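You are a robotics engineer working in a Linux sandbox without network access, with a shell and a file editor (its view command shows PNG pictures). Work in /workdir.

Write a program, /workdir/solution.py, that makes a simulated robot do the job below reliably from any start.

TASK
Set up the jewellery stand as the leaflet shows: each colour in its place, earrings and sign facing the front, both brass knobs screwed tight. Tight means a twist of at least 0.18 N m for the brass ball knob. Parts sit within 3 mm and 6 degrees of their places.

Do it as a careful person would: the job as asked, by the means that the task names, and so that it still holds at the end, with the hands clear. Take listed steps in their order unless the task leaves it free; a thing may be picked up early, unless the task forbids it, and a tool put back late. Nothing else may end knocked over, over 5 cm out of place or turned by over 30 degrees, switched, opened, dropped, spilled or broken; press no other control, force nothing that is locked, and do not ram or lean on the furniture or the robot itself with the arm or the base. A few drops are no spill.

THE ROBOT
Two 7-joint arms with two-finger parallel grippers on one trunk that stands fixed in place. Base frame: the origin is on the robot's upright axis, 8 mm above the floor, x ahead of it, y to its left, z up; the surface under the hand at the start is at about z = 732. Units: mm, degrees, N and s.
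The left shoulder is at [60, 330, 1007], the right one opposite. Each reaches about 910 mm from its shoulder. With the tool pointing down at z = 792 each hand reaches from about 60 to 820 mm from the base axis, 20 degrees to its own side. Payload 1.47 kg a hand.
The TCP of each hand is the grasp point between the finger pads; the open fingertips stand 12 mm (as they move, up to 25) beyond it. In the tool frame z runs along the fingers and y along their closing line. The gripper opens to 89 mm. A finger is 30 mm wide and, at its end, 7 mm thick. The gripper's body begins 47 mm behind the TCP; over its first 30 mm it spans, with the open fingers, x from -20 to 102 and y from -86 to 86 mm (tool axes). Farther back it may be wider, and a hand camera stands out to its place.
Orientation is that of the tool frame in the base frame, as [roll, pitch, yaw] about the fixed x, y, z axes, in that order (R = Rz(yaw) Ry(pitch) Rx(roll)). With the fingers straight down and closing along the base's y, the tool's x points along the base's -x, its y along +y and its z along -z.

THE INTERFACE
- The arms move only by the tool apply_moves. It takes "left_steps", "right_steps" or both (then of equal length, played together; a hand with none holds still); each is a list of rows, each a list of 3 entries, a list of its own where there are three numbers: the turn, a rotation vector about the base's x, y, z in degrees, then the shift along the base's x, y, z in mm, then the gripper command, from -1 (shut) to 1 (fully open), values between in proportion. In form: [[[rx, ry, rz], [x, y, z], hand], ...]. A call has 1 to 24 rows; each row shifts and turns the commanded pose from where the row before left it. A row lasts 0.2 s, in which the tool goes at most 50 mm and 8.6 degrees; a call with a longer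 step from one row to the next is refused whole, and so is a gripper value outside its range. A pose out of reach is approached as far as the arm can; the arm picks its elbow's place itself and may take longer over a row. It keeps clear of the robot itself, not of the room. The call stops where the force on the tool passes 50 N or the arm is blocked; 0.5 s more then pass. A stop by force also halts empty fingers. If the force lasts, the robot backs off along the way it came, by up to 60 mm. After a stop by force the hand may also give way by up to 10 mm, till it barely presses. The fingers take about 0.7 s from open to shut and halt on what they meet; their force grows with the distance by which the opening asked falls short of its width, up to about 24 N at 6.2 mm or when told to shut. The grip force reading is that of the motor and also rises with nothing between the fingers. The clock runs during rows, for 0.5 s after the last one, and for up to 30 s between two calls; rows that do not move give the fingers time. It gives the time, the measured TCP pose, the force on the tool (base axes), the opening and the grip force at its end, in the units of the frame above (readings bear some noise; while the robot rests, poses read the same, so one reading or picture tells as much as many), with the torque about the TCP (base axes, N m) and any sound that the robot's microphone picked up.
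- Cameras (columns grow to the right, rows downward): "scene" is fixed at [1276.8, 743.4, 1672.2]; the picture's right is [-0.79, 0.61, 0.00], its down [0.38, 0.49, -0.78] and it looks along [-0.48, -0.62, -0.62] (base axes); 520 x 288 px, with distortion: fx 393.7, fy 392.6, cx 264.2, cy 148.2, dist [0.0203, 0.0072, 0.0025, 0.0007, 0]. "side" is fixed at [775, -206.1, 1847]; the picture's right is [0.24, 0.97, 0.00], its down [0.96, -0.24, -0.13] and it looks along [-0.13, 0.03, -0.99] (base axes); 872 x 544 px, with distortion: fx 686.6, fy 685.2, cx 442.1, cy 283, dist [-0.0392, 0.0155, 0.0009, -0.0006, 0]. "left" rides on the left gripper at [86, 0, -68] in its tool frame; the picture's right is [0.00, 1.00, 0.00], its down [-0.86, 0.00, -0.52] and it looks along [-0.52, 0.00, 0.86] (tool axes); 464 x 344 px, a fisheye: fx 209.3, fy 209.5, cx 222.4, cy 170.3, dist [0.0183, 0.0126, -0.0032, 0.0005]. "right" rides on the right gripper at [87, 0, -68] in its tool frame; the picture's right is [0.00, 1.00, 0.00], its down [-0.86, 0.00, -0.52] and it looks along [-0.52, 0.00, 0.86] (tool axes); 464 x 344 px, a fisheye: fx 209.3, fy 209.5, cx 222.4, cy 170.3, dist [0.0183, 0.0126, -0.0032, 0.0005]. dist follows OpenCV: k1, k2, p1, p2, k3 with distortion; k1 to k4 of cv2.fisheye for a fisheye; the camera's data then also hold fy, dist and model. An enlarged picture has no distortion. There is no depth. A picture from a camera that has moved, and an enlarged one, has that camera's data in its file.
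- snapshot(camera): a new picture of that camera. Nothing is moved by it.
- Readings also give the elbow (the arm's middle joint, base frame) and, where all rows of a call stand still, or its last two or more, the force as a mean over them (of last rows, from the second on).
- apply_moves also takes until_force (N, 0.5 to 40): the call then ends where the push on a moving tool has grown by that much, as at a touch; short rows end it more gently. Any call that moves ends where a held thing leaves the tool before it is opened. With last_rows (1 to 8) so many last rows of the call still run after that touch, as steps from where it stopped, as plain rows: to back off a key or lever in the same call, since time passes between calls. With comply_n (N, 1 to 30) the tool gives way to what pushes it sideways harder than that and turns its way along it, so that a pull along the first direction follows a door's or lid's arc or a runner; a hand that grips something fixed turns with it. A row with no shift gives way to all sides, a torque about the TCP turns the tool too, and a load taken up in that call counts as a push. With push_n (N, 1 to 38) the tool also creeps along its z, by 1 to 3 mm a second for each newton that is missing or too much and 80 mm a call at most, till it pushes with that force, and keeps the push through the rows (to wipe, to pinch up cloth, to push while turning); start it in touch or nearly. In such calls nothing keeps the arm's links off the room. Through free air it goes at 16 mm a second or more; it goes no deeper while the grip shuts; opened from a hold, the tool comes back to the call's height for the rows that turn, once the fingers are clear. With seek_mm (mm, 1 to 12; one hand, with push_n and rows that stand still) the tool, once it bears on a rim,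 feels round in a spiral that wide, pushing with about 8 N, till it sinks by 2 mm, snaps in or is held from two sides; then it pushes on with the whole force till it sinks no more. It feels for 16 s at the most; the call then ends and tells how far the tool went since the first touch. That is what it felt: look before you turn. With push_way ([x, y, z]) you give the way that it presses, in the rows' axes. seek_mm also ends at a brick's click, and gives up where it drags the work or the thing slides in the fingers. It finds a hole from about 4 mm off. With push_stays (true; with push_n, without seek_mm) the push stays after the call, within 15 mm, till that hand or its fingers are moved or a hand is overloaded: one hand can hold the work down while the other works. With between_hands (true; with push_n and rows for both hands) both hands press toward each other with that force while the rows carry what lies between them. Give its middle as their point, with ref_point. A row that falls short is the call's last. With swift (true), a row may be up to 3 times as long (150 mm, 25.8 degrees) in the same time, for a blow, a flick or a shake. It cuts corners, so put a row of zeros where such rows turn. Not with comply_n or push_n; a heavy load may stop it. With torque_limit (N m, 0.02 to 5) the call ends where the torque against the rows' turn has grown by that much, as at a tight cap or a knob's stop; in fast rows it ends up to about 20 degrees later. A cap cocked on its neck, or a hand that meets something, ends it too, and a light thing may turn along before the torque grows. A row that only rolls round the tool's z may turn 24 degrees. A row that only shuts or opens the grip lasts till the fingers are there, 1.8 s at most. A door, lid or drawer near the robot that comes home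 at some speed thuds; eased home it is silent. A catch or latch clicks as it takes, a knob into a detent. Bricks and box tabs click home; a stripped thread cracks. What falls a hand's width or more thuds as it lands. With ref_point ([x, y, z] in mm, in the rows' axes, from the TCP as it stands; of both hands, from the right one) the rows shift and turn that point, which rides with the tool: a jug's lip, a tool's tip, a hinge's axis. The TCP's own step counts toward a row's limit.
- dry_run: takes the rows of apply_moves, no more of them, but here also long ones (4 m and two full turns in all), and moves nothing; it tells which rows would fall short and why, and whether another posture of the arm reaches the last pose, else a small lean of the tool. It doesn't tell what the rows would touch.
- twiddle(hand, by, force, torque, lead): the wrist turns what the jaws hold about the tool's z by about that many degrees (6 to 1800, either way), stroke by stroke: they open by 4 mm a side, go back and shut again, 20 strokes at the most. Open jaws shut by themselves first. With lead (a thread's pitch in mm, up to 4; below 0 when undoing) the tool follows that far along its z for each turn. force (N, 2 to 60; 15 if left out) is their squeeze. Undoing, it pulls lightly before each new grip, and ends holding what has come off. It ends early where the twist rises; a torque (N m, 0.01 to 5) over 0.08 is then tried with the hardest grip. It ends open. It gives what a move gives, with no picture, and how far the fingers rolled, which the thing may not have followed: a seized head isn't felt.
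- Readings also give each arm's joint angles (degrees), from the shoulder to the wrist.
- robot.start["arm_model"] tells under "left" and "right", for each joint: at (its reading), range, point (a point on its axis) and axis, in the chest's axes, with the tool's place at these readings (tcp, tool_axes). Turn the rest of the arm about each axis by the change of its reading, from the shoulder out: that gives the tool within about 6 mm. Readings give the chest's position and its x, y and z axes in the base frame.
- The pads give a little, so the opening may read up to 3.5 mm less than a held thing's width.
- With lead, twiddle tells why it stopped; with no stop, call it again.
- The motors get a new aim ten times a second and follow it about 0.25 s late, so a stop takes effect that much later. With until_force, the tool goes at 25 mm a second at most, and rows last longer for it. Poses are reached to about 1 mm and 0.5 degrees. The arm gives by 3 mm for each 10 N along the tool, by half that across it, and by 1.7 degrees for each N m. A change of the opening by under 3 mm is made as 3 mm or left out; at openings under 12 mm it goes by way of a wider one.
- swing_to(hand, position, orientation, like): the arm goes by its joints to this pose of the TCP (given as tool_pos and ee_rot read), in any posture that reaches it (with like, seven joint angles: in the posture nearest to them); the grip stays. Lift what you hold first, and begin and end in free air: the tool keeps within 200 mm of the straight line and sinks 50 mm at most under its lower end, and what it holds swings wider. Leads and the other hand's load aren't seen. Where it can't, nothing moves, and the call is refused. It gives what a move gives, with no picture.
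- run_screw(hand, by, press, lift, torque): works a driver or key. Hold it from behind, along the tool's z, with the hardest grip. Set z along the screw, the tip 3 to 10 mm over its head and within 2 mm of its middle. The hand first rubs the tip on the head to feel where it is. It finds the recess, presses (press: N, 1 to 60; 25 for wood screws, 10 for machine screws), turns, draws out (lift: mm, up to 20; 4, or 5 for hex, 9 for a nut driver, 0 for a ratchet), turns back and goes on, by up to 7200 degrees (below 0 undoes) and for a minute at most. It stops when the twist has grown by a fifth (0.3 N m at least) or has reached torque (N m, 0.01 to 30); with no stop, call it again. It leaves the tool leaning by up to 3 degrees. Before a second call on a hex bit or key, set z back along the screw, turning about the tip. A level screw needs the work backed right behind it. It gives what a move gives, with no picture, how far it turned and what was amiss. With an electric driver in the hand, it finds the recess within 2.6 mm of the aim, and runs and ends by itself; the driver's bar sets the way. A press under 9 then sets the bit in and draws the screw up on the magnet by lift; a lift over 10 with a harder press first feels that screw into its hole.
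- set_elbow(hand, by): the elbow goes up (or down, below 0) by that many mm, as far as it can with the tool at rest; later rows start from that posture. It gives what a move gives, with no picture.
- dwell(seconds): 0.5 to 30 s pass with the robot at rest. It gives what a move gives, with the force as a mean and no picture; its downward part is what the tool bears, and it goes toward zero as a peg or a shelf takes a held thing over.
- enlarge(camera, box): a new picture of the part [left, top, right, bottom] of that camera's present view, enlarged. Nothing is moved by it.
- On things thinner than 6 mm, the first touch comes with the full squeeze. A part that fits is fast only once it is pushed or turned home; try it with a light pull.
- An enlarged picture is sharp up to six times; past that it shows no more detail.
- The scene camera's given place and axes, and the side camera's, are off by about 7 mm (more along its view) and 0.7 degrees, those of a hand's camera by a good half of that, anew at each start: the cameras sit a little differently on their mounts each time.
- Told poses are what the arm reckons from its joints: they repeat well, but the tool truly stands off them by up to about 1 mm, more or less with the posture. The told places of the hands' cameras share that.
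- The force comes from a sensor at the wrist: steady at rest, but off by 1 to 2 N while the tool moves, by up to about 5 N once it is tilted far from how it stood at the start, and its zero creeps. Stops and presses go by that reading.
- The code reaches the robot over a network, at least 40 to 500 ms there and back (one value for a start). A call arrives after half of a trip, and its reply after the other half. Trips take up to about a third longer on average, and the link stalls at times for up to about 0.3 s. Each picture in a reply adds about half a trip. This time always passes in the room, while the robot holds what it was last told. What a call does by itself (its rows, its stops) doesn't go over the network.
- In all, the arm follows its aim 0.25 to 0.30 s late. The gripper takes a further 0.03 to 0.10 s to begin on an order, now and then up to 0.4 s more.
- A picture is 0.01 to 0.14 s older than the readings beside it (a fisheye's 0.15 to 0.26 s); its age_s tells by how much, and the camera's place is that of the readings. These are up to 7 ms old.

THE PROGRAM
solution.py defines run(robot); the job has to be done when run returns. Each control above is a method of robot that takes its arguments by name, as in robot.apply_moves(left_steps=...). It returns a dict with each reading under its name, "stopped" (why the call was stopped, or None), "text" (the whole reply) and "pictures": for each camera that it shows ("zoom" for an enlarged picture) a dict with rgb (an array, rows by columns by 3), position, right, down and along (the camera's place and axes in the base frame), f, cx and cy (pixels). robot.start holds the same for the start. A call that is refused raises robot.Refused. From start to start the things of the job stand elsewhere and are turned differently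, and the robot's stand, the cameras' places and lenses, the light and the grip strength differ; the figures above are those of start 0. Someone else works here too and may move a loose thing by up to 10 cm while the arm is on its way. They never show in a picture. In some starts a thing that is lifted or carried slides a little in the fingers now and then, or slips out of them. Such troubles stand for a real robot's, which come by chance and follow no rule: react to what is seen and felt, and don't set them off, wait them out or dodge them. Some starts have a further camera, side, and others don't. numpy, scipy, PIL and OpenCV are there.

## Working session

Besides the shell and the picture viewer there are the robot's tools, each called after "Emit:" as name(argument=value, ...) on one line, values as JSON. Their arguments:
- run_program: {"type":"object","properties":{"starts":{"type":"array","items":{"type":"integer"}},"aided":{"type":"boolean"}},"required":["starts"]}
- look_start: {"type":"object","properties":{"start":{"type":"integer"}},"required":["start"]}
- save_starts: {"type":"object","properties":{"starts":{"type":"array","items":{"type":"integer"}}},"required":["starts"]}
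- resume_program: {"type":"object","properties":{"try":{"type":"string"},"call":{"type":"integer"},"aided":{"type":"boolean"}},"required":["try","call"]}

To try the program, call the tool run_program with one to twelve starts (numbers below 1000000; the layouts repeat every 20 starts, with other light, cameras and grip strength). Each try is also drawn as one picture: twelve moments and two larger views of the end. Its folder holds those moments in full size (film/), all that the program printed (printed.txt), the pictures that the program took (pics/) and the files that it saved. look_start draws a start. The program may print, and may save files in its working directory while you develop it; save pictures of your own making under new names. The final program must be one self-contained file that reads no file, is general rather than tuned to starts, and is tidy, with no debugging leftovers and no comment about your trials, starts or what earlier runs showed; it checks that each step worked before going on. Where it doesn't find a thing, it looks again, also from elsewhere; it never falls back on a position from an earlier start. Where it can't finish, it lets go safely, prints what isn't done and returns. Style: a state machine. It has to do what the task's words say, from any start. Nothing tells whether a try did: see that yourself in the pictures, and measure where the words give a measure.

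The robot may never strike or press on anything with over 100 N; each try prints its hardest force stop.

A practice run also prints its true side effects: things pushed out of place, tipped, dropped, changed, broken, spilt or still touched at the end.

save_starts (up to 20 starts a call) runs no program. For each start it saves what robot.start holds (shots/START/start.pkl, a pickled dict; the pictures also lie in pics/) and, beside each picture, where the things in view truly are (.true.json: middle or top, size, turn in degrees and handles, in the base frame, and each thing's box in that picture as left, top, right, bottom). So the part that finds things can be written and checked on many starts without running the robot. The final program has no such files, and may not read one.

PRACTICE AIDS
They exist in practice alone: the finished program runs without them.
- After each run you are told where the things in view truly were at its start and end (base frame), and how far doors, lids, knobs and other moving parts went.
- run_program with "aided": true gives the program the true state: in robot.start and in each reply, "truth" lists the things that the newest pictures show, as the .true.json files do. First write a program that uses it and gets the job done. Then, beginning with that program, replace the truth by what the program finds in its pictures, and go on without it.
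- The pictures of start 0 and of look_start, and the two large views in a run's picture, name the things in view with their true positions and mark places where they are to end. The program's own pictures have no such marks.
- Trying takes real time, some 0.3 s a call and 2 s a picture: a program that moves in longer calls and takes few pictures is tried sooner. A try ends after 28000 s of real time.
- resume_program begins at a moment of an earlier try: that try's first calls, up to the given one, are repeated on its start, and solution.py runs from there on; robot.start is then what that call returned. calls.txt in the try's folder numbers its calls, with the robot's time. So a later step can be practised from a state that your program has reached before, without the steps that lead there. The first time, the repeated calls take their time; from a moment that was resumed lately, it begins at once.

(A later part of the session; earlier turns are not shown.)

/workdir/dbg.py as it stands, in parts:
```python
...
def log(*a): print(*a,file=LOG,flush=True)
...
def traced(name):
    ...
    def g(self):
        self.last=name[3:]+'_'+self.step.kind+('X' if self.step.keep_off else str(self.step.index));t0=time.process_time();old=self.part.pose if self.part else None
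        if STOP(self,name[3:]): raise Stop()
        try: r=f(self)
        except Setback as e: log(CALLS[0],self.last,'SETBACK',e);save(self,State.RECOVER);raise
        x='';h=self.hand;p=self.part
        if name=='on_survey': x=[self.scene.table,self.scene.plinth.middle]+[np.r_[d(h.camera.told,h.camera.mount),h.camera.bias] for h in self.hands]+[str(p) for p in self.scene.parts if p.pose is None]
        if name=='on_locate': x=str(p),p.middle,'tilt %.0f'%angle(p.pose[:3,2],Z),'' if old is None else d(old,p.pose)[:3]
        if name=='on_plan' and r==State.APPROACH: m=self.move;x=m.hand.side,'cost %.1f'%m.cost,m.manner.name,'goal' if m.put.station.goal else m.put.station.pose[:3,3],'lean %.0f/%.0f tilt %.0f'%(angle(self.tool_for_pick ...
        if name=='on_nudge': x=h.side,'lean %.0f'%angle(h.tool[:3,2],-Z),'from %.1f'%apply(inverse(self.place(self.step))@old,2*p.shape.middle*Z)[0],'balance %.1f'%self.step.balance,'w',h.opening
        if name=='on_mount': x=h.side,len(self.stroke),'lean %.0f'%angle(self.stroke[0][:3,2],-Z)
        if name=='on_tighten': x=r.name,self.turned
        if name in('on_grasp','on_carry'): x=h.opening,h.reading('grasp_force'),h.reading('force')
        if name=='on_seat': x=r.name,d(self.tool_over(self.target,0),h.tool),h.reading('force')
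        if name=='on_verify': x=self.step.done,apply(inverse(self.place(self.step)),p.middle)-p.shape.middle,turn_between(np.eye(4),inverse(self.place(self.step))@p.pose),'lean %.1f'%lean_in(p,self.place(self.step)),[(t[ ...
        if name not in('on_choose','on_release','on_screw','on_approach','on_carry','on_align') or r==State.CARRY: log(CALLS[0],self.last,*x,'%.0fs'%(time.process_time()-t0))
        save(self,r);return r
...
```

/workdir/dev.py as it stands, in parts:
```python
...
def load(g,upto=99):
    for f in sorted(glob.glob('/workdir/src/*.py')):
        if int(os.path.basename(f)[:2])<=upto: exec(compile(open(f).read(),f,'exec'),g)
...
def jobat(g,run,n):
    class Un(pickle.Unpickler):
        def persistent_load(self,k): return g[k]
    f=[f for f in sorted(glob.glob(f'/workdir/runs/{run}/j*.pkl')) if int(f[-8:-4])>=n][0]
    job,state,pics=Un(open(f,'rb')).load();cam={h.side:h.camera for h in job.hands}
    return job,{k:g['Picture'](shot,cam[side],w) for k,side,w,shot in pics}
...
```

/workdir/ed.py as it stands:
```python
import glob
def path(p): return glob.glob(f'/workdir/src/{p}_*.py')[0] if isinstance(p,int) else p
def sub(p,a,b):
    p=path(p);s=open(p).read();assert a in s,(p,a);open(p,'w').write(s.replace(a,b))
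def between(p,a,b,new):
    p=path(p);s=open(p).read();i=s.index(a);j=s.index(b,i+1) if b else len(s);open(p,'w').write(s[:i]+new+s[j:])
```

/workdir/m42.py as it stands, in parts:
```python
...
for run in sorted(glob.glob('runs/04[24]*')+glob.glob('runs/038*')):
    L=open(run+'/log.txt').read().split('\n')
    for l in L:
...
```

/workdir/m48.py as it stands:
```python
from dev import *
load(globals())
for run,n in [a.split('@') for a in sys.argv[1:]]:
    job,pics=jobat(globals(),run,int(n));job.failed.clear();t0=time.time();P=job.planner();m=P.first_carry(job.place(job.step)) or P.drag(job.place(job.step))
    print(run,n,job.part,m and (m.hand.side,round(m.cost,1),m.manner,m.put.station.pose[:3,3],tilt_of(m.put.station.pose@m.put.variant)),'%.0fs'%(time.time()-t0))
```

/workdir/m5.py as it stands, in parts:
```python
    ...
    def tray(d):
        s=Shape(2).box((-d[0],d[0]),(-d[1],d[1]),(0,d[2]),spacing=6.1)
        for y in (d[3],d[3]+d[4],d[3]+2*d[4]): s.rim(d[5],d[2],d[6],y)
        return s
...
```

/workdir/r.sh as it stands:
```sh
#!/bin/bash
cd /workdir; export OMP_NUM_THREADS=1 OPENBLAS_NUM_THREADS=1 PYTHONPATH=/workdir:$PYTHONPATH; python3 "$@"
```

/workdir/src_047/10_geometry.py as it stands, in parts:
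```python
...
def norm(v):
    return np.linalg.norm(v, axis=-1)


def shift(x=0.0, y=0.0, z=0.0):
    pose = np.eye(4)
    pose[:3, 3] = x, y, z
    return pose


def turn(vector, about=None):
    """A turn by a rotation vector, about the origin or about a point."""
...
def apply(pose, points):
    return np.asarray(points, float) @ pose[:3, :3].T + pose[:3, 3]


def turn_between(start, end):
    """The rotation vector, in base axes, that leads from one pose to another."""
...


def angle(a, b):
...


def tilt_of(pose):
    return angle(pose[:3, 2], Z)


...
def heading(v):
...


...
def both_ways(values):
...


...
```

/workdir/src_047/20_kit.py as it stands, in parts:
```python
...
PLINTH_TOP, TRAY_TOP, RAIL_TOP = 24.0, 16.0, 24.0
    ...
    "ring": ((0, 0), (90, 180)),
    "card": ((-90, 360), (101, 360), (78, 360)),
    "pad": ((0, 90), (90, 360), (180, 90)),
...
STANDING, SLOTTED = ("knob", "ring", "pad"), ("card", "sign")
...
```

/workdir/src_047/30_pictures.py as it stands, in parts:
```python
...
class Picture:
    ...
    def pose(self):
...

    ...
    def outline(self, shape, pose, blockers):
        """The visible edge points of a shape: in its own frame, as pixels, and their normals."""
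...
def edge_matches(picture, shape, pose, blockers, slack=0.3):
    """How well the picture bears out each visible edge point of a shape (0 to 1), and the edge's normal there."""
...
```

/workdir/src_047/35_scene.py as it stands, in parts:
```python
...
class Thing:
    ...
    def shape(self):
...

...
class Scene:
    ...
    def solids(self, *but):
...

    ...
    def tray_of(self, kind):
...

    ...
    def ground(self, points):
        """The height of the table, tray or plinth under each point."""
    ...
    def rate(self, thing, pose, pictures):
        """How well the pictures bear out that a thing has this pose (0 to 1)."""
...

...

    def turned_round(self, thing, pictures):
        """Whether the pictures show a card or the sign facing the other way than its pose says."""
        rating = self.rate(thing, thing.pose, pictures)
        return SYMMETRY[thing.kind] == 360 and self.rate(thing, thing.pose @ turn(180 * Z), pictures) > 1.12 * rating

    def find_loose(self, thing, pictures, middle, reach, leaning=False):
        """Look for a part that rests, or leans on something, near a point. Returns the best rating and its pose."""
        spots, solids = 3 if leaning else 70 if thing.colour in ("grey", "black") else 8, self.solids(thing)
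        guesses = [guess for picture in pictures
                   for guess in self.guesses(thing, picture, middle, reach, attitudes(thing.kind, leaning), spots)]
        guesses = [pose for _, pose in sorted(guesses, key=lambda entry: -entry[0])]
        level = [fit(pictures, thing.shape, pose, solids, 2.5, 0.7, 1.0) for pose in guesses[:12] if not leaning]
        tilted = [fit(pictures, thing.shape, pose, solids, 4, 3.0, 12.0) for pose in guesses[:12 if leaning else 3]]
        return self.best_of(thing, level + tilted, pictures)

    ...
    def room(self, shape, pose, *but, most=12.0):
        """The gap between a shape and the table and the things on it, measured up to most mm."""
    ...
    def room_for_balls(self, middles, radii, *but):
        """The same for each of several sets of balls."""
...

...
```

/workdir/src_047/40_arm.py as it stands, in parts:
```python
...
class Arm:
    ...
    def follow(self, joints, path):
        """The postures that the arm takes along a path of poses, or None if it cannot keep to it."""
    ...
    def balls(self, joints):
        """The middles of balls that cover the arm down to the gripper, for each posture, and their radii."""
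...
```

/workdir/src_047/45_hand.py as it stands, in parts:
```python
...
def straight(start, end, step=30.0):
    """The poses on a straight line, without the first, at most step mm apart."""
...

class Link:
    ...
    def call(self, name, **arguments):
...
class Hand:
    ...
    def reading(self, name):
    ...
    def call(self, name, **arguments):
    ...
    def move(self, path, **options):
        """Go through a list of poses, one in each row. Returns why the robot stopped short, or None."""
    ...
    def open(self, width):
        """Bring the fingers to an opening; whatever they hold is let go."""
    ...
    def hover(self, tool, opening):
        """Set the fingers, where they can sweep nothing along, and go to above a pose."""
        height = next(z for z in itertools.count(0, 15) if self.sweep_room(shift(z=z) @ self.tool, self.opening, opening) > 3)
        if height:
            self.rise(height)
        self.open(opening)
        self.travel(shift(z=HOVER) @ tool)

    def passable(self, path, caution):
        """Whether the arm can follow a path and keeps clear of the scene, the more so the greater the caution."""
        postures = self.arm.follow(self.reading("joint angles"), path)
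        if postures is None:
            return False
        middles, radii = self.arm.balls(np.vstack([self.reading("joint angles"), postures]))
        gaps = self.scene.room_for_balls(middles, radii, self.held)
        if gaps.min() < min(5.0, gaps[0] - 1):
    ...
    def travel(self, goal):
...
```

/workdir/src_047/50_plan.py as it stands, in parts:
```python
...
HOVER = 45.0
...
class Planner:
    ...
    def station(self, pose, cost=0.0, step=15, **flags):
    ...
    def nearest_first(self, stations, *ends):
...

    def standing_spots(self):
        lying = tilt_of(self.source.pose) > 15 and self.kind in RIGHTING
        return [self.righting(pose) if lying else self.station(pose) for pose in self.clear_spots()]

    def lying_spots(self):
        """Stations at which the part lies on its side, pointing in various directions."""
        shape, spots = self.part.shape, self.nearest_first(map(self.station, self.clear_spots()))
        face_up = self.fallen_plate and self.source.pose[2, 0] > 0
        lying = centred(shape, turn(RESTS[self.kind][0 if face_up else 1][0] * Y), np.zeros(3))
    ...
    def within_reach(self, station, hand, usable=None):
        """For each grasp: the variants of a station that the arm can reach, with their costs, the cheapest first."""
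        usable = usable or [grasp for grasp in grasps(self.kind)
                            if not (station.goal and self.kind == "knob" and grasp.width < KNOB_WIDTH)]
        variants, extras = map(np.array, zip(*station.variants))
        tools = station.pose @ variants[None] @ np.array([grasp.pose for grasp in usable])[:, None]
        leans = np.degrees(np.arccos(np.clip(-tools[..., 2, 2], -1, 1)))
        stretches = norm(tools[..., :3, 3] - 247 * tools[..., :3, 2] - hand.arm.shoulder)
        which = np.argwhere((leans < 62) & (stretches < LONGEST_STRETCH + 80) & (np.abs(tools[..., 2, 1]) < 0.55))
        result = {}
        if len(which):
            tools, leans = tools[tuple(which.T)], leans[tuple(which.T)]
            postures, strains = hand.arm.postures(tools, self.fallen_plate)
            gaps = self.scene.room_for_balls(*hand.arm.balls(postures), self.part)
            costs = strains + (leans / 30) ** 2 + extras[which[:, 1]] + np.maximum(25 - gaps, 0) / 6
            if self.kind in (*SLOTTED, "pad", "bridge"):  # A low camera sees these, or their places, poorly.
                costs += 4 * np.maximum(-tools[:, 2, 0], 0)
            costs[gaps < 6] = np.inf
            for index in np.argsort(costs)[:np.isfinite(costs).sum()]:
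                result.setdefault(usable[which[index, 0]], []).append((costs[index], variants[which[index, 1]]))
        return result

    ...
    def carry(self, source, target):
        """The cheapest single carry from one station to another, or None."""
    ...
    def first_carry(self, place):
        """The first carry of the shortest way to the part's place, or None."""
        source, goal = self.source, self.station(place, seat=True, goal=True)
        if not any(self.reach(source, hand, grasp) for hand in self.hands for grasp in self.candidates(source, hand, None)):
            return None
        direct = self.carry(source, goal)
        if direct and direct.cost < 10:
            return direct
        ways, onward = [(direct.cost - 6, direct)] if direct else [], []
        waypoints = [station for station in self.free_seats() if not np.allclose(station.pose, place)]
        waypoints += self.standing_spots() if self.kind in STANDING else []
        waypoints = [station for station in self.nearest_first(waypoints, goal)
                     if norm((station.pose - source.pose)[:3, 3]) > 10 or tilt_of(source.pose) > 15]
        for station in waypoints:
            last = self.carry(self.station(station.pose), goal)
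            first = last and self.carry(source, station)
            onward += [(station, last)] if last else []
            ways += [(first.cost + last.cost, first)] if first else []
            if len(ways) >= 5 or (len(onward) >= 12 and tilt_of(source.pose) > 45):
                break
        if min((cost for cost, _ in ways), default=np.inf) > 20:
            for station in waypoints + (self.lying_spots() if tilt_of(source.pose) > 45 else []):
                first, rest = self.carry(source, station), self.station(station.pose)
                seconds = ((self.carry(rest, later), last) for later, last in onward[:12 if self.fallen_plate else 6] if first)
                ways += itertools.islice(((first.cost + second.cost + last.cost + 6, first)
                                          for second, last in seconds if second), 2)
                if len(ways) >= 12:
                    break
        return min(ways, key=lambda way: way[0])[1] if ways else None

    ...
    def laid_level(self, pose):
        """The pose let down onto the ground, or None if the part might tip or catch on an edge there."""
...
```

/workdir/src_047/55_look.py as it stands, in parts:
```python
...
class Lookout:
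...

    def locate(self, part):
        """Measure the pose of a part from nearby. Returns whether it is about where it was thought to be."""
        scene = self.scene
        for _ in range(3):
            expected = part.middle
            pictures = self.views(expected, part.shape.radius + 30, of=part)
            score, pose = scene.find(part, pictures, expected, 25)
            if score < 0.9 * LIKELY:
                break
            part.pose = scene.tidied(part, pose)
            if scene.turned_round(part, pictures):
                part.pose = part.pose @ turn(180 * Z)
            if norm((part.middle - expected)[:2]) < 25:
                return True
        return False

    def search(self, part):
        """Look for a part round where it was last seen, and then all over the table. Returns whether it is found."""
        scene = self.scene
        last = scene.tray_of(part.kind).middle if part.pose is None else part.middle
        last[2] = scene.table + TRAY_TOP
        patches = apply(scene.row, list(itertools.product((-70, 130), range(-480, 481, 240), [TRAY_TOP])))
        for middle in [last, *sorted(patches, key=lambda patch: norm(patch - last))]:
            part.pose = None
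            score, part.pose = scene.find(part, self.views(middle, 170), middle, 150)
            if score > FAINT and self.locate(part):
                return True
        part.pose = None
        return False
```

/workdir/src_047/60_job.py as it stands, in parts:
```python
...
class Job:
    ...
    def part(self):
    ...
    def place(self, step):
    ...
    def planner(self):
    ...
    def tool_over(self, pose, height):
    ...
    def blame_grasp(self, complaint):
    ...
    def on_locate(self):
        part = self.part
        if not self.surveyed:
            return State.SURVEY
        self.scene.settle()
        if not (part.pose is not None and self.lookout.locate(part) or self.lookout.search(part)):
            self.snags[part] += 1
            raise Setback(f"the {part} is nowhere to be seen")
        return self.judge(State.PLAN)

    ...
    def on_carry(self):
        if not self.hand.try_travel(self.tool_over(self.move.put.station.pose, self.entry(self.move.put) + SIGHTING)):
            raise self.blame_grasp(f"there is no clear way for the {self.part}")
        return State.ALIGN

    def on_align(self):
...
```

```bash
cd /workdir && sed -n '/^class Picture/,/^class Finder/p' src/30_pictures.py; sed -n '/^class Shape/,$p' src/10_geometry.py
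```

```text
class Picture:
    """A picture of a hand camera. Blockers are the (shape, pose) pairs of whatever may stand in its view."""

    def __init__(self, shot, camera, opening=OPEN):
        self.camera, self.opening, self.aim = camera, opening, np.eye(4)
        self.told_tool = told_pose(shot) @ inverse(camera.told)
        self.develop(shot)

    def develop(self, shot):
        self.shot, self.tints = shot, {}
        self.rgb = cv2.GaussianBlur(np.asarray(shot["rgb"], np.float32), (0, 0), 0.7)
        self.size = np.array(self.rgb.shape[1::-1])
        self.slopes = [cv2.Sobel(self.rgb, -1, dx, 1 - dx, scale=1 / 8) for dx in (1, 0)]
        lit = (self.rgb.min(2) > 8) & (self.rgb.max(2) < 250)
        self.grain = max(0.3, float(np.median(norm(self.slopes[0])[lit])) if lit.any() else 0)

    @property
    def tool(self):
        return shift(*self.camera.bias) @ self.told_tool

    @property
    def pose(self):
        return self.tool @ self.camera.mount @ self.aim

    @property
    def eye(self):
        return self.pose[:3, 3]

    def lens(self, points):
        """Pixels of points given in the camera's frame."""
        shot = self.shot
        if shot.get("model") == "fisheye":
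            off_axis = np.maximum(norm(points[..., :2]), 1e-9)
            theta = np.arctan2(off_axis, points[..., 2])
            scale = theta * np.polyval([*shot["dist"][::-1], 1], np.minimum(theta, 1.6) ** 2) / off_axis
        else:
            scale = 1 / np.maximum(points[..., 2], 1.0)
        return points[..., :2] * scale[..., None] * [shot["f"], shot.get("fy", shot["f"])] + [shot["cx"], shot["cy"]]

    def project(self, points):
        return self.lens(apply(inverse(self.pose), points))

    def covers(self, pixels, border=3):
        inside = ((pixels >= border) & (pixels <= self.size - 1 - border)).all(-1)
        if self.shot.get("model") == "fisheye":
            inside &= norm(pixels - [self.shot["cx"], self.shot["cy"]]) < 1.08 * self.shot["f"]
        return inside

    def ray(self, pixel):
        shot = self.shot
        flat = (np.asarray(pixel, float) - [shot["cx"], shot["cy"]]) / [shot["f"], shot.get("fy", shot["f"])]
        if shot.get("model") == "fisheye":
            theta = np.linspace(0, 1.5, 200)
            bent = theta * np.polyval([*shot["dist"][::-1], 1], theta ** 2)
            flat = unit(flat) * np.tan(np.interp(norm(flat), bent, theta))[..., None]
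        return unit(np.insert(flat, 2, 1, axis=-1)) @ self.pose[:3, :3].T

    def at_height(self, ray, z):
        return self.eye + ray * (z - self.eye[2]) / min(ray[2], -0.05)

    def scale(self, point):
        """Pixels for each mm at a point."""
        across = unit(np.cross(point - self.eye, self.pose[:3, 1]))
        return max(0.05, float(norm(self.project(point + across) - self.project(point))))

    def free(self, points, blockers):
        """Which of the points are in the picture and hidden by nothing."""
        seen = self.covers(self.project(points))
        if not seen.any():
            return seen
        eye, middle = self.eye, points.mean(0)
        spread, line = norm(points - middle).max(), unit(middle - eye)
        for grown, group in ((1.0, [(hand_shape(round(self.opening), False), self.tool)]), (-0.5, blockers)):
            for shape, pose in group:
                if norm(np.cross(apply(pose, shape.middle) - eye, line)) < 1.3 * spread + shape.radius:
                    back = inverse(pose)
                    seen[seen] = ~shape.hides(apply(back, points[seen]), apply(back, eye), grown)
        return seen

    def outline(self, shape, pose, blockers):
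        """The visible edge points of a shape: in its own frame, as pixels, and their normals."""
        to_camera = inverse(self.pose) @ pose
        eye = inverse(to_camera)[:3, 3]
        points, tangents = shape.edges(eye)
        seen = ~shape.hides(points, eye, -0.12) & (np.abs((unit(points - eye) * tangents).sum(1)) < 0.97)
        points, tangents = points[seen], tangents[seen]
        if blockers is None:
            seen = self.covers(self.lens(apply(to_camera, points)))
        else:
            seen = self.free(apply(pose, points), blockers)
        points, tangents = points[seen], tangents[seen]
        pixels = self.lens(apply(to_camera, points))
        along = unit(self.lens(apply(to_camera, points + 0.1 * tangents)) - pixels)
        return points, pixels, along[:, ::-1] * [1, -1]

    def silhouette(self, shape, pose, border):
        """A mask of the pixels that a shape covers, and the pixel at the mask's upper left corner."""
        pieces = [self.project(apply(pose, corners)) for corners in shape.corners]
        corner = np.floor(np.clip(np.vstack(pieces).min(0), -self.size, self.size)).astype(int) - border
        size = np.clip(np.vstack(pieces).max(0), corner, 2 * self.size).astype(int) + border + 2 - corner
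        mask = np.zeros(size[::-1], np.uint8)
        for pixels in pieces:
            cv2.fillConvexPoly(mask, cv2.convexHull(np.int32(8 * np.clip(pixels - corner, -1e4, 1e4))), 1, shift=3)
        return mask, corner

    def tint(self, colour):
        """How well each pixel matches a colour (0 to 1)."""
        if colour not in self.tints:
            hue, saturation, value = cv2.split(cv2.cvtColor(self.rgb * self.camera.gains, cv2.COLOR_RGB2HSV))
            saturation = saturation * np.clip((254 - self.rgb.min(2)) / 20, 0, 1)
            wanted, tolerance, least, most = COLOURS[colour]
            match = np.clip(2.5 - 2 * np.abs((hue - wanted + 180) % 360 - 180) / tolerance, 0, 1)
            match *= np.clip(0.5 + np.minimum(saturation - least, most - saturation) / 0.07, 0, 1)
            if colour == "black":
                match *= np.clip(2.5 - 4 * value / np.median(value), 0, 1)
            self.tints[colour] = match.astype(np.float32)
        return self.tints[colour]

    def from_above(self, middle, half, cell):
        """The picture redrawn on the level plane round a point, with pixels of cell mm."""
        result, count = copy.copy(self), int(half / cell)
        looking_down = shift(*self.eye) @ turn(180 * X)
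        result.aim = inverse(self.pose) @ looking_down
        x, y, height = apply(inverse(looking_down), middle) / cell
        rows, columns = cell * np.mgrid[-count:count + 1, -count:count + 1]
        points = middle + np.dstack([columns, -rows, 0 * rows])
        smooth = cv2.GaussianBlur(np.float32(self.shot["rgb"]), (0, 0), max(0.1, 0.35 * cell * self.scale(middle)))
        result.develop({"rgb": sample(smooth, self.project(points)), "f": height, "cx": count - x, "cy": count - y})
        coarse = points[::4, ::4]
        seen = np.float32(self.free(coarse.reshape(-1, 3), [])).reshape(coarse.shape[:2])
        return result, cv2.erode(cv2.resize(seen, tuple(result.size)), np.ones((5, 5)))

    def edges_near(self, pixels, normals, reach):
        """Offsets along the normals at which the picture has edges, and how clear each is (0 to 1)."""
        steps = np.arange(-np.ceil(reach) - 1, np.ceil(reach) + 2)
        spots = pixels[:, None] + steps[None, :, None] * normals[:, None]
        slope_u, slope_v, colour = (sample(image, spots) for image in (*self.slopes, self.rgb))
        nu, nv = normals[:, 0, None, None], normals[:, 1, None, None]
        across, along = norm(slope_u * nu + slope_v * nv), norm(slope_v * nu - slope_u * nv)
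        before, here, after = across[:, :-2], across[:, 1:-1], across[:, 2:]
        peak = (here >= before) & (here > after) & (here > 2.5 * self.grain) & (here > 1.7 * along[:, 1:-1])
        offsets = steps[1:-1] + np.clip(0.5 * (before - after) / np.minimum(before + after - 2 * here, -1e-6), -1, 1)
        faint = 2.5 * self.grain + 0.012 * norm(colour[:, 1:-1])
        return offsets, peak * here / (here + faint)


def sample(image, pixels):
    return cv2.remap(image, np.clip(pixels, -1e4, 1e4).astype(np.float32), None, cv2.INTER_LINEAR,
                     borderMode=cv2.BORDER_REPLICATE)


def adjust(sights, spreads, reach):
    """Find the parameters that lay shapes on the edges in pictures.

    Each sight is (picture, shape, pose as a function of the parameters, blockers). The parameters
    start at zero and are believed to lie within their spreads; edges are sought within reach mm.
    """
    spreads = np.asarray(spreads, float)
    values = np.zeros(len(spreads))
    nudges = 0.01 * np.eye(len(spreads))
    for width in [w for w in (16, 10, 6, 4, 2.5, 1.6, 1.0, 0.6) if w <= reach] + [0.4]:
        matches = []
        for picture, shape, pose_of, blockers in sights:
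            pose = pose_of(values)
            points, pixels, normals = picture.outline(shape, pose, blockers)
            if len(points):
                span = max(1.5, width * picture.scale(apply(pose, points.mean(0))))
                offsets, clear = picture.edges_near(pixels, normals, min(span, 60))
                matches.append((picture, pose_of, points, pixels, normals, span, offsets, clear))
        for narrowing in (0.6, 0.45, 0.35):
            matrix, vector = np.diag(spreads ** -2), -values * spreads ** -2
            for picture, pose_of, points, pixels, normals, span, offsets, clear in matches:
                to_camera = inverse(picture.pose)
                poses = np.array([to_camera @ pose_of(v) for v in (values, *(values + nudges))])
                seen = picture.lens(points @ poses[:, :3, :3].transpose(0, 2, 1) + poses[:, None, :3, 3])
                moved = ((seen - pixels) * normals).sum(2)
                gaps = offsets - moved[0][:, None]
                trust = clear * np.exp(-0.5 * (gaps / (narrowing * span)) ** 2)
                best = np.arange(len(points)), trust.argmax(1)
                slopes = (moved[1:] - moved[0]) / 0.01
                weighted = slopes * trust[best] / max(1.0, 0.5 * span) ** 2
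                matrix += weighted @ slopes.T
                vector += weighted @ gaps[best]
            values += np.linalg.solve(matrix, vector)
    return values


def edge_matches(picture, shape, pose, blockers, slack=0.3):
    """How well the picture bears out each visible edge point of a shape (0 to 1), and the edge's normal there."""
    points, pixels, normals = picture.outline(shape, pose, blockers)
    if not len(points):
        return np.zeros(0), normals
    span = max(0.8, slack * picture.scale(apply(pose, points.mean(0))))
    offsets, clear = picture.edges_near(pixels, normals, 2.5 * span)
    return (np.minimum(1.4 * clear, 1) * np.exp(-0.5 * (offsets / span) ** 2)).max(1), normals


def edge_support(picture, shape, pose, blockers, slack=0.3):
    """How well the picture's edges bear out a pose (0 to 1), and on how many points that rests."""
    matches = edge_matches(picture, shape, pose, blockers, slack)[0]
    return float(matches.sum() / max(len(matches), 1)), len(matches)


def fit(pictures, shape, pose, blockers, reach=4.0, rise=3.0, tilt=0.01, spin=10.0):
    """Refine a pose. Rise, tilt and spin tell how far its height and its angles may be off."""
    middle = apply(pose, shape.middle)

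    def pose_of(values):
        return shift(*values[:3]) @ turn(values[3:], middle) @ pose

    sights = [(picture, shape, pose_of, blockers) for picture in pictures]
    return pose_of(adjust(sights, [2 * reach, 2 * reach, rise, tilt, tilt, spin], reach))


def likeness(picture, shape, colour, pose, blockers):
    """How well a picture shows a thing at a pose (0 to 1), and how much the picture can tell about it."""
    support, count = edge_support(picture, shape, pose, blockers, 0.4)
    mask, corner = picture.silhouette(shape, pose, 1)
    pixels = np.argwhere(mask)[::max(1, int(mask.sum()) // 150), ::-1] + corner
    if count < 8 or not len(pixels):
        return 0.0, 0.0
    back, middle = inverse(pose), apply(pose, shape.middle)
    depths = norm(middle - picture.eye) + np.linspace(-1, 1, 15) * shape.radius
    along = picture.eye + picture.ray(pixels)[:, None] * depths[:, None]
    inside = np.maximum(shape.distance(apply(back, along).reshape(-1, 3)), 0).reshape(len(pixels), -1)
    seen = picture.free(along[np.arange(len(pixels)), inside.argmin(1)] + 1.5 * Z, blockers)
    if not seen.any():
        return 0.0, 0.0
    where = tuple(pixels[seen, ::-1].T)
    glare = picture.rgb[where].min(1) > 225
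    score = support * min(1.0, 0.2 + 1.5 * np.maximum(picture.tint(colour)[where], 0.4 * glare).mean())

    def share(marks):
        """How much of the colour shows at some points of the shape, or None if they are not seen against its body."""
        marks = apply(pose, marks[~shape.hides(marks, apply(back, picture.eye), -0.12)])
        body = cv2.convexHull(np.float32(picture.project(apply(pose, shape.corners[0]))))
        marks = [pixel for pixel in picture.project(marks[picture.free(marks, blockers)])
                 if cv2.pointPolygonTest(body, tuple(pixel), True) > 2]
        return sample(picture.tint(colour), np.array([marks])).mean() if marks else None

    trim, blank = share(shape.trim), share(shape.blank)
    if trim is not None:
        score *= 1.12 - 0.24 * trim
    if blank is not None:
        score *= 1 - 0.5 * max(0, picture.tint(colour)[where].mean() - blank - 0.1)
    return score, seen.mean() * min(3.0, picture.scale(middle))


class Finder:
class Shape:
    """A solid made of convex pieces, with the edges that a camera can see on it.

    Its trim is a set of surface points that differ from its main colour and so tell its sides apart;
    its blank is the mirror image of these on its plain side.
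    """

    def __init__(self, spacing=1.5):
        self.spacing = spacing
        self.corners, self.planes, self.rounds, self.balls = [], [], [], []
        self.points = self.tangents = self.trim = self.blank = np.zeros((0, 3))
        self.middle, self.radius = np.zeros(3), 0.0

    def piece(self, corners):
        corners = np.asarray(corners, float)
        self.corners.append(corners)
        self.planes.append(np.unique(np.round(ConvexHull(corners).equations, 5), axis=0))
        self.cloud = np.vstack(self.corners)
        self.all_planes = np.vstack(self.planes)
        self.first_plane = np.cumsum([0] + [len(p) for p in self.planes[:-1]])
        self.middle = (self.cloud.min(0) + self.cloud.max(0)) / 2
        self.half_size = self.cloud.max(0) - self.middle
        self.radius = norm(self.cloud - self.middle).max()
        return self

    def mark(self, points, tangents):
        self.points = np.vstack([self.points, points])
        self.tangents = np.vstack([self.tangents, np.broadcast_to(unit(tangents), np.shape(points))])
        return self

    def trimmed(self, xs, ys, zs):
        self.trim, body = np.array(list(itertools.product(xs, ys, zs)), float), self.corners[0]
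        self.blank = np.where(np.ptp(self.trim, axis=0) > 0, self.trim, 2 * body.mean(0) - self.trim)
        return self

    def line(self, a, b, spacing=None):
        a, b = np.asarray(a, float), np.asarray(b, float)
        count = max(1, round(norm(b - a) / (spacing or self.spacing)))
        return self.mark(a + np.outer((np.arange(count) + 1) / (count + 1), b - a), b - a)

    def loop(self, corners, spacing=None):
        for a, b in zip(corners, np.roll(corners, 1, axis=0)):
            self.line(a, b, spacing)
        return self

    def oblong(self, x, y, z, size_x, size_y, spacing=None):
        signs = np.array([[-1, -1, 0], [1, -1, 0], [1, 1, 0], [-1, 1, 0]])
        return self.loop(signs * [size_x / 2, size_y / 2, 0] + [x, y, z], spacing)

    def rim(self, radius, z, x=0.0, y=0.0):
        points = circle(radius, 0, max(12, round(2 * np.pi * radius / self.spacing)))
        return self.mark(points + [x, y, z], np.cross(Z, points))

    def box(self, xs, ys, zs, edges=True, spacing=None, pose=np.eye(4)):
        corners = apply(pose, list(itertools.product(xs, ys, zs)))
        for i, bit in itertools.product(range(8), (1, 2, 4)):
            if edges and not i & bit:
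                self.line(corners[i], corners[i | bit], spacing)
        return self.piece(corners)

    def lathe(self, *profile, rims=(0, -1)):
        """A convex body of revolution about z, from (radius, z) pairs."""
        self.rounds += list(zip(profile, profile[1:]))
        for index in rims:
            self.rim(*profile[index])
        return self.piece(np.vstack([circle(r, z, 20) for r, z in profile]))

    def ball(self, middle, radius):
        self.balls.append((np.array(middle, float), radius))
        return self.piece(middle + radius * np.vstack([np.eye(3), -np.eye(3), circle(0.82, 0.58, 4), circle(0.82, -0.58, 4)]))

    def edges(self, eye):
        """Points and tangents of the creases, and of the outlines seen from the eye."""
        points, tangents = [self.points], [self.tangents]
        for (r0, z0), (r1, z1) in self.rounds:
            cosine = (r0 + (r1 - r0) * (eye[2] - z0) / (z1 - z0)) / max(norm(eye[:2]), 1e-6)
            if abs(cosine) >= 0.97:
                continue
            count = max(1, round(np.hypot(r1 - r0, z1 - z0) / self.spacing))
            for side in (-1, 1):
                phase = np.arctan2(eye[1], eye[0]) + side * np.arccos(cosine)
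                out = np.array([np.cos(phase), np.sin(phase), 0])
                along = (r1 - r0) * out + (z1 - z0) * Z
                points.append(r0 * out + z0 * Z + np.outer((np.arange(count) + 0.5) / count, along))
                tangents.append(np.tile(unit(along), (count, 1)))
        for middle, radius in self.balls:
            out = apply(turn(swing(Z, eye - middle)), circle(1, 0, 16))
            points.append(middle + radius * out)
            tangents.append(np.cross(unit(eye - middle), out))
        return np.vstack(points), np.vstack(tangents)

    def skin(self):
        """Points along the edges of all pieces, for measuring gaps."""
        points = [self.cloud]
        for corners in self.corners:
            hull = ConvexHull(corners)
            for face, side in zip(*np.nonzero(hull.neighbors > np.arange(len(hull.neighbors))[:, None])):
                if hull.equations[face, :3] @ hull.equations[hull.neighbors[face, side], :3] < 0.999:
                    a, b = corners[np.delete(hull.simplices[face], side)]
                    points.append(np.linspace(a, b, int(norm(b - a) / 4) + 2)[1:-1])
        return np.vstack(points)

    def distance(self, points):
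        """A lower bound of each point's distance from the solid, negative inside it."""
        if len(points) > 20000:
            return np.concatenate([self.distance(half) for half in np.array_split(points, 2)])
        heights = points @ self.all_planes[:, :3].T + self.all_planes[:, 3]
        return np.maximum.reduceat(heights, self.first_plane, axis=1).min(1)

    def hides(self, points, eye, grown=0.0):
        """Which of the points the solid hides from the eye."""
        if not len(points):
            return np.zeros(0, bool)
        normals, offsets = self.all_planes[:, :3], self.all_planes[:, 3] - grown
        here = points @ normals.T + offsets
        fall = here - (normals @ eye + offsets)
        fall[np.abs(fall) < 1e-9] = 1e-9
        crossing = here / fall
        enters = np.maximum.reduceat(np.where(fall > 0, crossing, 0), self.first_plane, axis=1)
        leaves = np.minimum.reduceat(np.where(fall < 0, crossing, 1), self.first_plane, axis=1)
        return (np.maximum(enters, 0) < np.minimum(leaves, 1)).any(1)


def gap_between(first, second, most):
    """The gap between two (shape, pose) pairs, measured up to most mm."""
    if norm(apply(first[1], first[0].middle) - apply(second[1], second[0].middle)) \
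            > first[0].radius + second[0].radius + most:
        return most
    for (shape, pose), (other, other_pose) in ((first, second), (second, first)):
        points = apply(inverse(other_pose) @ pose, shape.skin)
        points = points[(np.abs(points - other.middle) < other.half_size + most).all(1)]
        if len(points):
            most = min(most, other.distance(points).min())
    return most
```

```bash
cd /workdir && cat > m50.py <<'E'
from dev import *
load(globals())
import re
def face(sc,t,pose,pics):
    tot=n=0;sol=sc.solids(t)
    for p in pics:
        pts=p.outline(t.shape,pose,sol)[0];m=edge_matches(p,t.shape,pose,sol,0.4)[0]
        inner=(np.abs(pts-t.shape.middle)<t.shape.half_size-2)[:,1:].all(1)
        tot+=m[inner].sum();n+=inner.sum()
    return tot/max(n,30),n
for run in sorted(glob.glob('runs/04[467]_start*')):
    for l in open(run+'/log.txt'):
        m=re.match(r'(\d+) locate_(card|sign)',l)
        if not m or 'SETBACK' in l: continue
        if 'tilt 0' in l or ('tilt 1 ' in l and int(m[1])%3): continue
        try: job,pics=jobat(globals(),os.path.basename(run),int(m[1]))
        except Exception as e: print(run,e);break
        t=job.part;pics=list(pics.values())[-2:]
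        if not pics: continue
        fl=t.pose@turn(180*X,t.shape.middle*Z)
        a,b=face(job.scene,t,t.pose,pics),face(job.scene,t,fl,pics)
        print(run[5:],m[1],t,'tilt %.0f'%tilt_of(t.pose),'view',[round(90-angle(p.eye-t.middle,t.pose[:3,0])) for p in pics],'%.2f %d | %.2f %d'%(*a,*b),'<<<' if b[0]>a[0] else '')
E
./r.sh m50.py | awk '{printf "%s;  ", $0; if (NR%2==0) print ""}'
```

```text
044_start74 508 pink card tilt 2 view [18, -8] 0.71 78 | 0.53 59 ;  044_start74 528 blue card tilt 1 view [6, 11] 0.53 120 | 0.26 109 ;  
044_start74 649 pink card tilt 6 view [-1, 6] 0.60 112 | 0.38 104 ;  044_start74 671 blue card tilt 6 view [7, -3] 0.61 104 | 0.34 85 ;  
044_start74 693 yellow card tilt 6 view [22, 12] 0.67 126 | 0.44 119 ;  044_start74 708 black sign tilt 1 view [-5, 19] 0.93 84 | 0.52 49 ;  
044_start74 720 yellow card tilt 1 view [18, -4] 0.43 55 | 0.28 48 ;  044_start76 420 yellow card tilt 1 view [10, 8] 0.40 120 | 0.48 111 <<<;  
044_start76 520 pink card tilt 6 view [23, -14] 0.60 64 | 0.13 57 ;  044_start76 535 blue card tilt 7 view [23, -14] 0.57 64 | 0.25 60 ;  
044_start76 550 yellow card tilt 6 view [16, 15] 0.57 127 | 0.38 116 ;  044_start76 585 black sign tilt 1 view [16, -10] 0.86 84 | 0.55 49 ;  
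044_start77 492 pink card tilt 1 view [14, 3] 0.44 122 | 0.30 110 ;  044_start77 675 pink card tilt 6 view [10, -12] 0.57 60 | 0.26 58 ;  
044_start77 689 blue card tilt 6 view [13, -26] 0.63 62 | 0.56 38 ;  044_start77 711 yellow card tilt 6 view [0, -12] 0.60 59 | 0.39 57 ;  
044_start77 733 black sign tilt 2 view [4, -9] 0.86 68 | 0.63 38 ;  044_start77 762 blue card tilt 1 view [-19, 13] 0.22 25 | 0.11 12 ;  
044_start77 770 black sign tilt 1 view [3, -17] 0.61 52 | 0.58 26 ;  044_start77 774 black sign tilt 1 view [7, -6] 0.82 84 | 0.82 48 ;  
044_start78 473 pink card tilt 6 view [11, -5] 0.55 93 | 0.53 59 ;  044_start78 496 blue card tilt 2 view [14, 0] 0.41 123 | 0.25 109 ;  
044_start78 516 yellow card tilt 2 view [14, 0] 0.38 123 | 0.51 109 <<<;  044_start78 687 black sign tilt 1 view [19, -17] 0.90 84 | 0.51 51 ;  
044_start96 583 blue card tilt 2 view [16, -2] 0.49 108 | 0.40 87 ;  044_start96 603 yellow card tilt 1 view [9, 8] 0.44 120 | 0.50 111 <<<;  
044_start96 703 pink card tilt 6 view [10, -27] 0.65 60 | 0.44 42 ;  044_start96 725 blue card tilt 6 view [28, -13] 0.67 64 | 0.25 64 ;  
044_start96 740 yellow card tilt 6 view [17, 16] 0.59 128 | 0.38 116 ;  044_start96 771 black sign tilt 0 view [-4, -6] 0.00 0 | 0.00 0 ;  
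046_start81 721 pink card tilt 5 view [0, -26] 0.47 57 | 0.48 46 <<<;  046_start81 746 blue card tilt 6 view [9, -25] 0.70 60 | 0.44 50 ;  
046_start81 768 yellow card tilt 6 view [1, 7] 0.55 120 | 0.37 110 ;  046_start81 831 black sign tilt 0 view [4, -17] 0.64 52 | 0.50 26 ;  
046_start82 489 blue card tilt 2 view [8, 9] 0.37 120 | 0.30 109 ;  046_start82 551 pink card tilt 2 view [15, 0] 0.40 124 | 0.52 110 <<<;  
046_start82 570 pink card tilt 2 view [0, 15] 0.42 124 | 0.45 110 <<<;  046_start83 486 pink card tilt 2 view [13, 2] 0.41 122 | 0.51 111 <<<;  
046_start83 507 blue card tilt 2 view [13, 2] 0.46 122 | 0.37 110 ;  046_start83 528 yellow card tilt 2 view [13, 2] 0.47 122 | 0.56 112 <<<;  
046_start83 630 black sign tilt 1 view [19, 5] 0.67 168 | 0.52 102 ;  046_start83 654 pink card tilt 6 view [11, -12] 0.62 62 | 0.31 58 ;  
046_start83 668 blue card tilt 6 view [7, -27] 0.54 60 | 0.37 50 ;  046_start83 711 yellow card tilt 6 view [12, 21] 0.53 126 | 0.41 119 ;  
046_start83 726 black sign tilt 1 view [6, -5] 0.83 73 | 0.83 38 <<<;  046_start83 738 blue card tilt 2 view [12, -22] 0.51 60 | 0.45 51 ;  
046_start84 424 pink card tilt 3 view [13, 0] 0.37 122 | 0.27 108 ;  046_start84 468 yellow card tilt 2 view [17, -4] 0.50 101 | 0.49 73 ;  
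046_start84 622 pink card tilt 6 view [10, -4] 0.68 95 | 0.45 67 ;  046_start84 643 blue card tilt 6 view [18, 14] 0.66 126 | 0.31 115 ;  
046_start84 659 yellow card tilt 7 view [-9, 11] 0.68 68 | 0.64 51 ;  046_start84 702 yellow card tilt 1 view [11, 6] 0.38 114 | 0.17 86 ;  
047_start78 411 pink card tilt 7 view [-3, -18] 0.51 40 | 0.25 24 ;  047_start78 436 blue card tilt 2 view [14, 0] 0.48 123 | 0.22 108 ;  
047_start78 461 yellow card tilt 2 view [15, 0] 0.49 123 | 0.40 109 ;  047_start78 621 pink card tilt 6 view [12, -7] 0.58 80 | 0.50 59 ;  
047_start78 648 blue card tilt 6 view [3, 5] 0.58 120 | 0.33 111 ;  047_start78 673 yellow card tilt 6 view [3, 5] 0.68 120 | 0.36 113 ;  
047_start78 717 yellow card tilt 0 view [9, 10] 0.44 92 | 0.35 80 ;  047_start82 612 blue card tilt 1 view [14, -1] 0.00 0 | 0.00 0 ;  
047_start82 642 yellow card tilt 1 view [15, 0] 0.52 124 | 0.51 110 ;  047_start82 664 yellow card tilt 5 view [6, 23] 0.46 124 | 0.45 118 ;  
047_start82 689 pink card tilt 2 view [15, -1] 0.43 124 | 0.49 110 <<<;  047_start82 980 blue card tilt 6 view [6, -10] 0.55 68 | 0.32 68 ;  
047_start82 1001 yellow card tilt 5 view [2, -25] 0.66 57 | 0.55 40 ;  047_start82 1025 pink card tilt 5 view [5, 6] 0.46 120 | 0.37 112 ;  
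047_start82 1113 yellow card tilt 1 view [9, 8] 0.19 68 | 0.20 69 <<<;  047_start82 1125 black sign tilt 1 view [-7, 2] 0.70 84 | 0.71 49 <<<;  
047_start83 588 pink card tilt 1 view [13, 3] 0.50 122 | 0.50 111 <<<;  047_start83 609 blue card tilt 2 view [13, 3] 0.48 122 | 0.38 109 ;  
047_start83 630 yellow card tilt 1 view [13, 3] 0.51 122 | 0.54 110 <<<;  047_start83 760 pink card tilt 6 view [8, -25] 0.58 60 | 0.42 50 ;  
047_start83 793 blue card tilt 6 view [8, -26] 0.61 60 | 0.32 52 ;  047_start83 847 yellow card tilt 6 view [-1, 7] 0.54 111 | 0.44 100 ;  
047_start83 872 black sign tilt 2 view [6, -5] 0.83 70 | 0.81 38 ;  047_start83 888 yellow card tilt 1 view [12, -20] 0.51 62 | 0.22 61 ;  
047_start85 542 blue card tilt 2 view [-1, 15] 0.39 123 | 0.25 109 ;  047_start85 728 pink card tilt 6 view [14, -24] 0.59 64 | 0.46 37 ;  
047_start85 752 blue card tilt 6 view [-9, 12] 0.74 68 | 0.40 50 ;  047_start85 782 yellow card tilt 6 view [-9, -4] 0.75 45 | 0.54 35 ;  
047_start85 811 black sign tilt 6 view [17, -7] 0.93 84 | 0.50 49 ;  047_start85 858 black sign tilt 1 view [-8, -13] 0.00 0 | 0.00 0 ;  
047_start86 730 blue card tilt 2 view [14, 2] 0.53 122 | 0.28 110 ;  047_start86 744 blue card tilt 3 view [14, 4] 0.44 122 | 0.24 111 ;  
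047_start86 757 blue card tilt 5 view [20, 8] 0.54 124 | 0.20 115 ;  047_start86 796 yellow card tilt 90 view [-69, -71] 0.00 0 | 0.00 0 ;  
047_start86 821 yellow card tilt 6 view [14, 0] 0.25 124 | 0.47 97 <<<;  047_start86 1056 black sign tilt 1 view [20, 5] 0.74 168 | 0.59 102 ;  
047_start86 1080 pink card tilt 6 view [-26, 6] 0.61 60 | 0.33 54 ;  047_start86 1096 pink card tilt 2 view [11, -15] 0.56 60 | 0.56 33 ;  
047_start86 1103 blue card tilt 6 view [-17, -4] 0.27 36 | 0.26 20 ;  047_start86 1107 blue card tilt 5 view [1, -25] 0.62 56 | 0.53 41 ;  
047_start86 1143 gold ring tilt 0 view [5, -20] 0.00 0 | 0.00 0 ;  047_start86 1158 blue card tilt 2 view [-20, 12] 0.14 26 | 0.07 13 ;  
047_start86 1166 black sign tilt 1 view [4, -32] 0.51 52 | 0.53 26 <<<;  047_start86 1170 gold ring tilt 0 view [34, 44] 0.00 0 | 0.00 0 ;  
```

```bash
cd /workdir && grep -HE "locate_(card|sign).*(card|sign) .*tilt ([3-9][0-9]|1[0-9][0-9]) " runs/*/log.txt | sed 's/runs.//; s/.log.txt//' | cut -c1-130 | awk -F: '{if (c[$1]++<2) print}'; echo; grep -h "slipped" runs/0[34]*/printed.txt | sed 's/.*the \([a-z]*\) \([a-z]*\) has slipped.*/\2/' | sort | uniq -c; ls -d runs/03[5-9]* runs/04* | wc -l
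```

```text
026_start51:244 locate_card2 yellow card [676.8 204.7 783.7] tilt 172 [-3.1 -7.  53.2] 19s
026_start51:407 locate_card2 yellow card [682.9 207.3 797.2] tilt 172 [ 4.6  1.7 13.4] 18s
028_start51:391 locate_sign0 black sign [726.8 242.9 762.2] tilt 91 [-40.4  60.    0.1] 58s
028_start51:395 locate_sign0 black sign [726.6 243.2 761.9] tilt 91 [-0.   0.5 -0.4] 16s
028_start56:100 locate_card0 pink card [667.5 -15.5 764.9] tilt 119 [ -1.2 -18.9  29.8] 29s
028_start56:118 locate_cardX pink card [663.4  -5.5 771.4] tilt 35 [ -4.7  56.6 -35.3] 87s
038_start71:696 locate_card2 yellow card [ 552.9 -198.8  781.7] tilt 84 [10.2 33.  37.9] 202s
038_start71:708 locate_card2 yellow card [ 639.8 -199.3  752. ] tilt 91 [  7.4 -40.6   2.3] 9s
042_start71:650 locate_sign0 black sign [747.  148.4 747.4] tilt 90 [ 21.8 -43.6  -0.7] 5s
042_start71:687 locate_sign0 black sign [774.6 270.5 747.9] tilt 89 [28.6 -7.7 12.6] 4s
047_start86:796 locate_card2 yellow card [694.5 277.8 763.6] tilt 90 [25.2 75.3  8.6] 12s

      7 card
      3 knob
      3 pad
      4 post
      1 ring
      1 sign
57
```

```bash
cd /workdir && cat > /tmp/e.py <<'E'
from ed import *
sub(20,'"card": ((-90, 360), (101, 360), (78, 360)),','"card": ((-90, 360), (90, 360), (101, 360)),')
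between(35,'    def turned_round(','    def find_loose(','''    def right_way_round(self, plate, pictures, before):
        """Of a plate's poses with one outline: the face that the pictures show, and the top that its earlier pose suggests."""
        pose, turned = plate.pose, plate.pose @ turn(180 * Z)
        if self.rate(plate, turned, pictures) > 1.12 * self.rate(plate, pose, pictures):
            pose = turned
        upended = pose @ turn(180 * X, plate.shape.middle)
        face_down = pose[2, 0] < -0.5
        return upended if face_down and norm(turn_between(before, upended)) < norm(turn_between(before, pose)) else pose

''')
sub(55,'''            if scene.turned_round(part, pictures):
                part.pose = part.pose @ turn(180 * Z)
''','''            if part.kind in SLOTTED:
                part.pose = scene.right_way_round(part, pictures, before)
''')
sub(55,'''    def locate(self, part):
        """Measure the pose of a part from nearby. Returns whether it is about where it was thought to be."""
''','''    def locate(self, part, before):
        """Measure the pose of a part from nearby. Returns whether it is about where it was thought to be."""
''')
sub(55,'''        last = scene.tray_of(part.kind).middle if part.pose is None else part.middle
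        last[2] = scene.table + TRAY_TOP
''','''        before = scene.tray_of(part.kind).pose if part.pose is None else part.pose
        last = np.array([*apply(before, part.shape.middle)[:2], scene.table + TRAY_TOP])
''')
sub(55,'self.locate(part):','self.locate(part, before):')
sub(60,'self.lookout.locate(part) or','self.lookout.locate(part, part.pose) or')
sub(50,'np.maximum(25 - gaps, 0) / 6','(np.maximum(28 - gaps, 0) / 9) ** 2')
sub(50,'''    def standing_spots(self):
        lying = ''','''    def standing_spots(self):
        """Stations on bare ground. For the bridge there is room only on its tray."""
        if self.kind == "bridge":
            poses = (self.laid_level(self.scene.tray_of("bridge").pose @ shift(x, y, TRAY_TOP) @ turn(yaw * Z))
                     for x in range(-70, 11, 20) for y in (-25, 0, 25) for yaw in both_ways((10, 20)))
            return [self.station(pose) for pose in poses
                    if pose is not None and self.scene.room(self.part.shape, shift(z=9) @ pose, self.part) > 6]
        lying = ''')
sub(50,'waypoints += self.standing_spots() if self.kind in STANDING else []','waypoints += self.standing_spots() if self.kind in (*STANDING, "bridge") else []')
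sub(45,'''        self.travel(shift(z=HOVER) @ tool)
''','''        self.travel(shift(z=HOVER) @ tool)
        self.clear_elbow(tool)

    def clear_elbow(self, tool):
        """Raise the elbow if the arm would come close to something on the straight way to a pose."""
        postures = self.arm.follow(self.reading("joint angles"), straight(self.tool, tool))
        if postures is None or self.scene.room_for_balls(*self.arm.balls(postures), self.held).min() < 12:
            self.call("set_elbow", hand=self.side, by=150)
''')
sub(60,'''            raise self.blame_grasp(f"there is no clear way for the {self.part}")
''','''            raise self.blame_grasp(f"there is no clear way for the {self.part}")
        self.hand.clear_elbow(self.tool_over(self.move.put.station.pose, 0))
''')
E
PYTHONPATH=. python3 /tmp/e.py; ./r.sh m48.py 047_start94@243; grep -c set_elbow runs/04[467]*/calls.txt | paste - - - -; grep -h -A0 set_elbow runs/047*/calls.txt | head -3
```

```text
047_start94 243 walnut bridge ('left', np.float64(13.5), <State.GRASP: 8>, array([633.95, 177.4 , 841.86]), 0.0053284351862609965) 1s
runs/044_start74/calls.txt:0	runs/044_start76/calls.txt:0	runs/044_start77/calls.txt:0	runs/044_start78/calls.txt:9
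runs/044_start94/calls.txt:0	runs/044_start96/calls.txt:0	runs/046_start81/calls.txt:0	runs/046_start82/calls.txt:22
runs/046_start83/calls.txt:324	runs/046_start84/calls.txt:0	runs/046_start94/calls.txt:4	runs/047_start78/calls.txt:1
runs/047_start82/calls.txt:0	runs/047_start83/calls.txt:0	runs/047_start85/calls.txt:0	runs/047_start86/calls.txt:2
runs/047_start94/calls.txt:0			
580 1302.4 s set_elbow
--
813 1966.4 s set_elbow
```

```bash
cd /workdir && cat > m51.py <<'E'
from dev import *
load(globals())
job,pics=jobat(globals(),'047_start94',243);P=job.planner();goal=P.station(job.place(job.step),seat=True,goal=True)
for s in P.nearest_first(P.standing_spots(),goal):
    a,b=P.carry(P.source,s),P.carry(P.station(s.pose),goal)
    if b: print(s.pose[:3,3],round(heading(s.pose[:3,0])),a and (a.hand.side,round(a.cost,1)),b and (b.hand.side,round(b.cost,1)))
print(len(P.standing_spots()))
E
./r.sh m51.py
```

```text
[ 744.64 -121.29  762.06] 36 ('right', np.float64(3.5)) ('left', np.float64(8.2))
[ 744.64 -121.29  762.06] 26 ('right', np.float64(4.2)) ('left', np.float64(8.4))
[ 744.64 -121.29  762.06] -4 None ('right', np.float64(5.7))
[ 744.64 -121.29  762.06] 16 None ('left', np.float64(10.5))
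[ 744.64 -121.29  762.06] 6 None ('right', np.float64(6.7))
[ 763.89 -115.87  762.06] 36 ('right', np.float64(4.8)) ('left', np.float64(10.5))
[ 763.89 -115.87  762.06] 26 None ('left', np.float64(11.2))
[ 763.89 -115.87  762.06] -4 None ('right', np.float64(6.1))
[ 763.89 -115.87  762.06] 16 ('left', np.float64(19.5)) ('left', np.float64(14.3))
[ 751.43 -145.36  762.06] -4 None ('right', np.float64(5.8))
[ 751.43 -145.36  762.06] 6 None ('right', np.float64(7.1))
[ 783.14 -110.44  762.06] -4 None ('right', np.float64(7.1))
[ 770.68 -139.93  762.06] -4 None ('right', np.float64(6.3))
[ 758.21 -169.42  762.06] -4 None ('right', np.float64(5.9))
[ 758.21 -169.42  762.06] 6 None ('right', np.float64(7.8))
[ 777.46 -163.99  762.06] -4 None ('right', np.float64(6.7))
41
```

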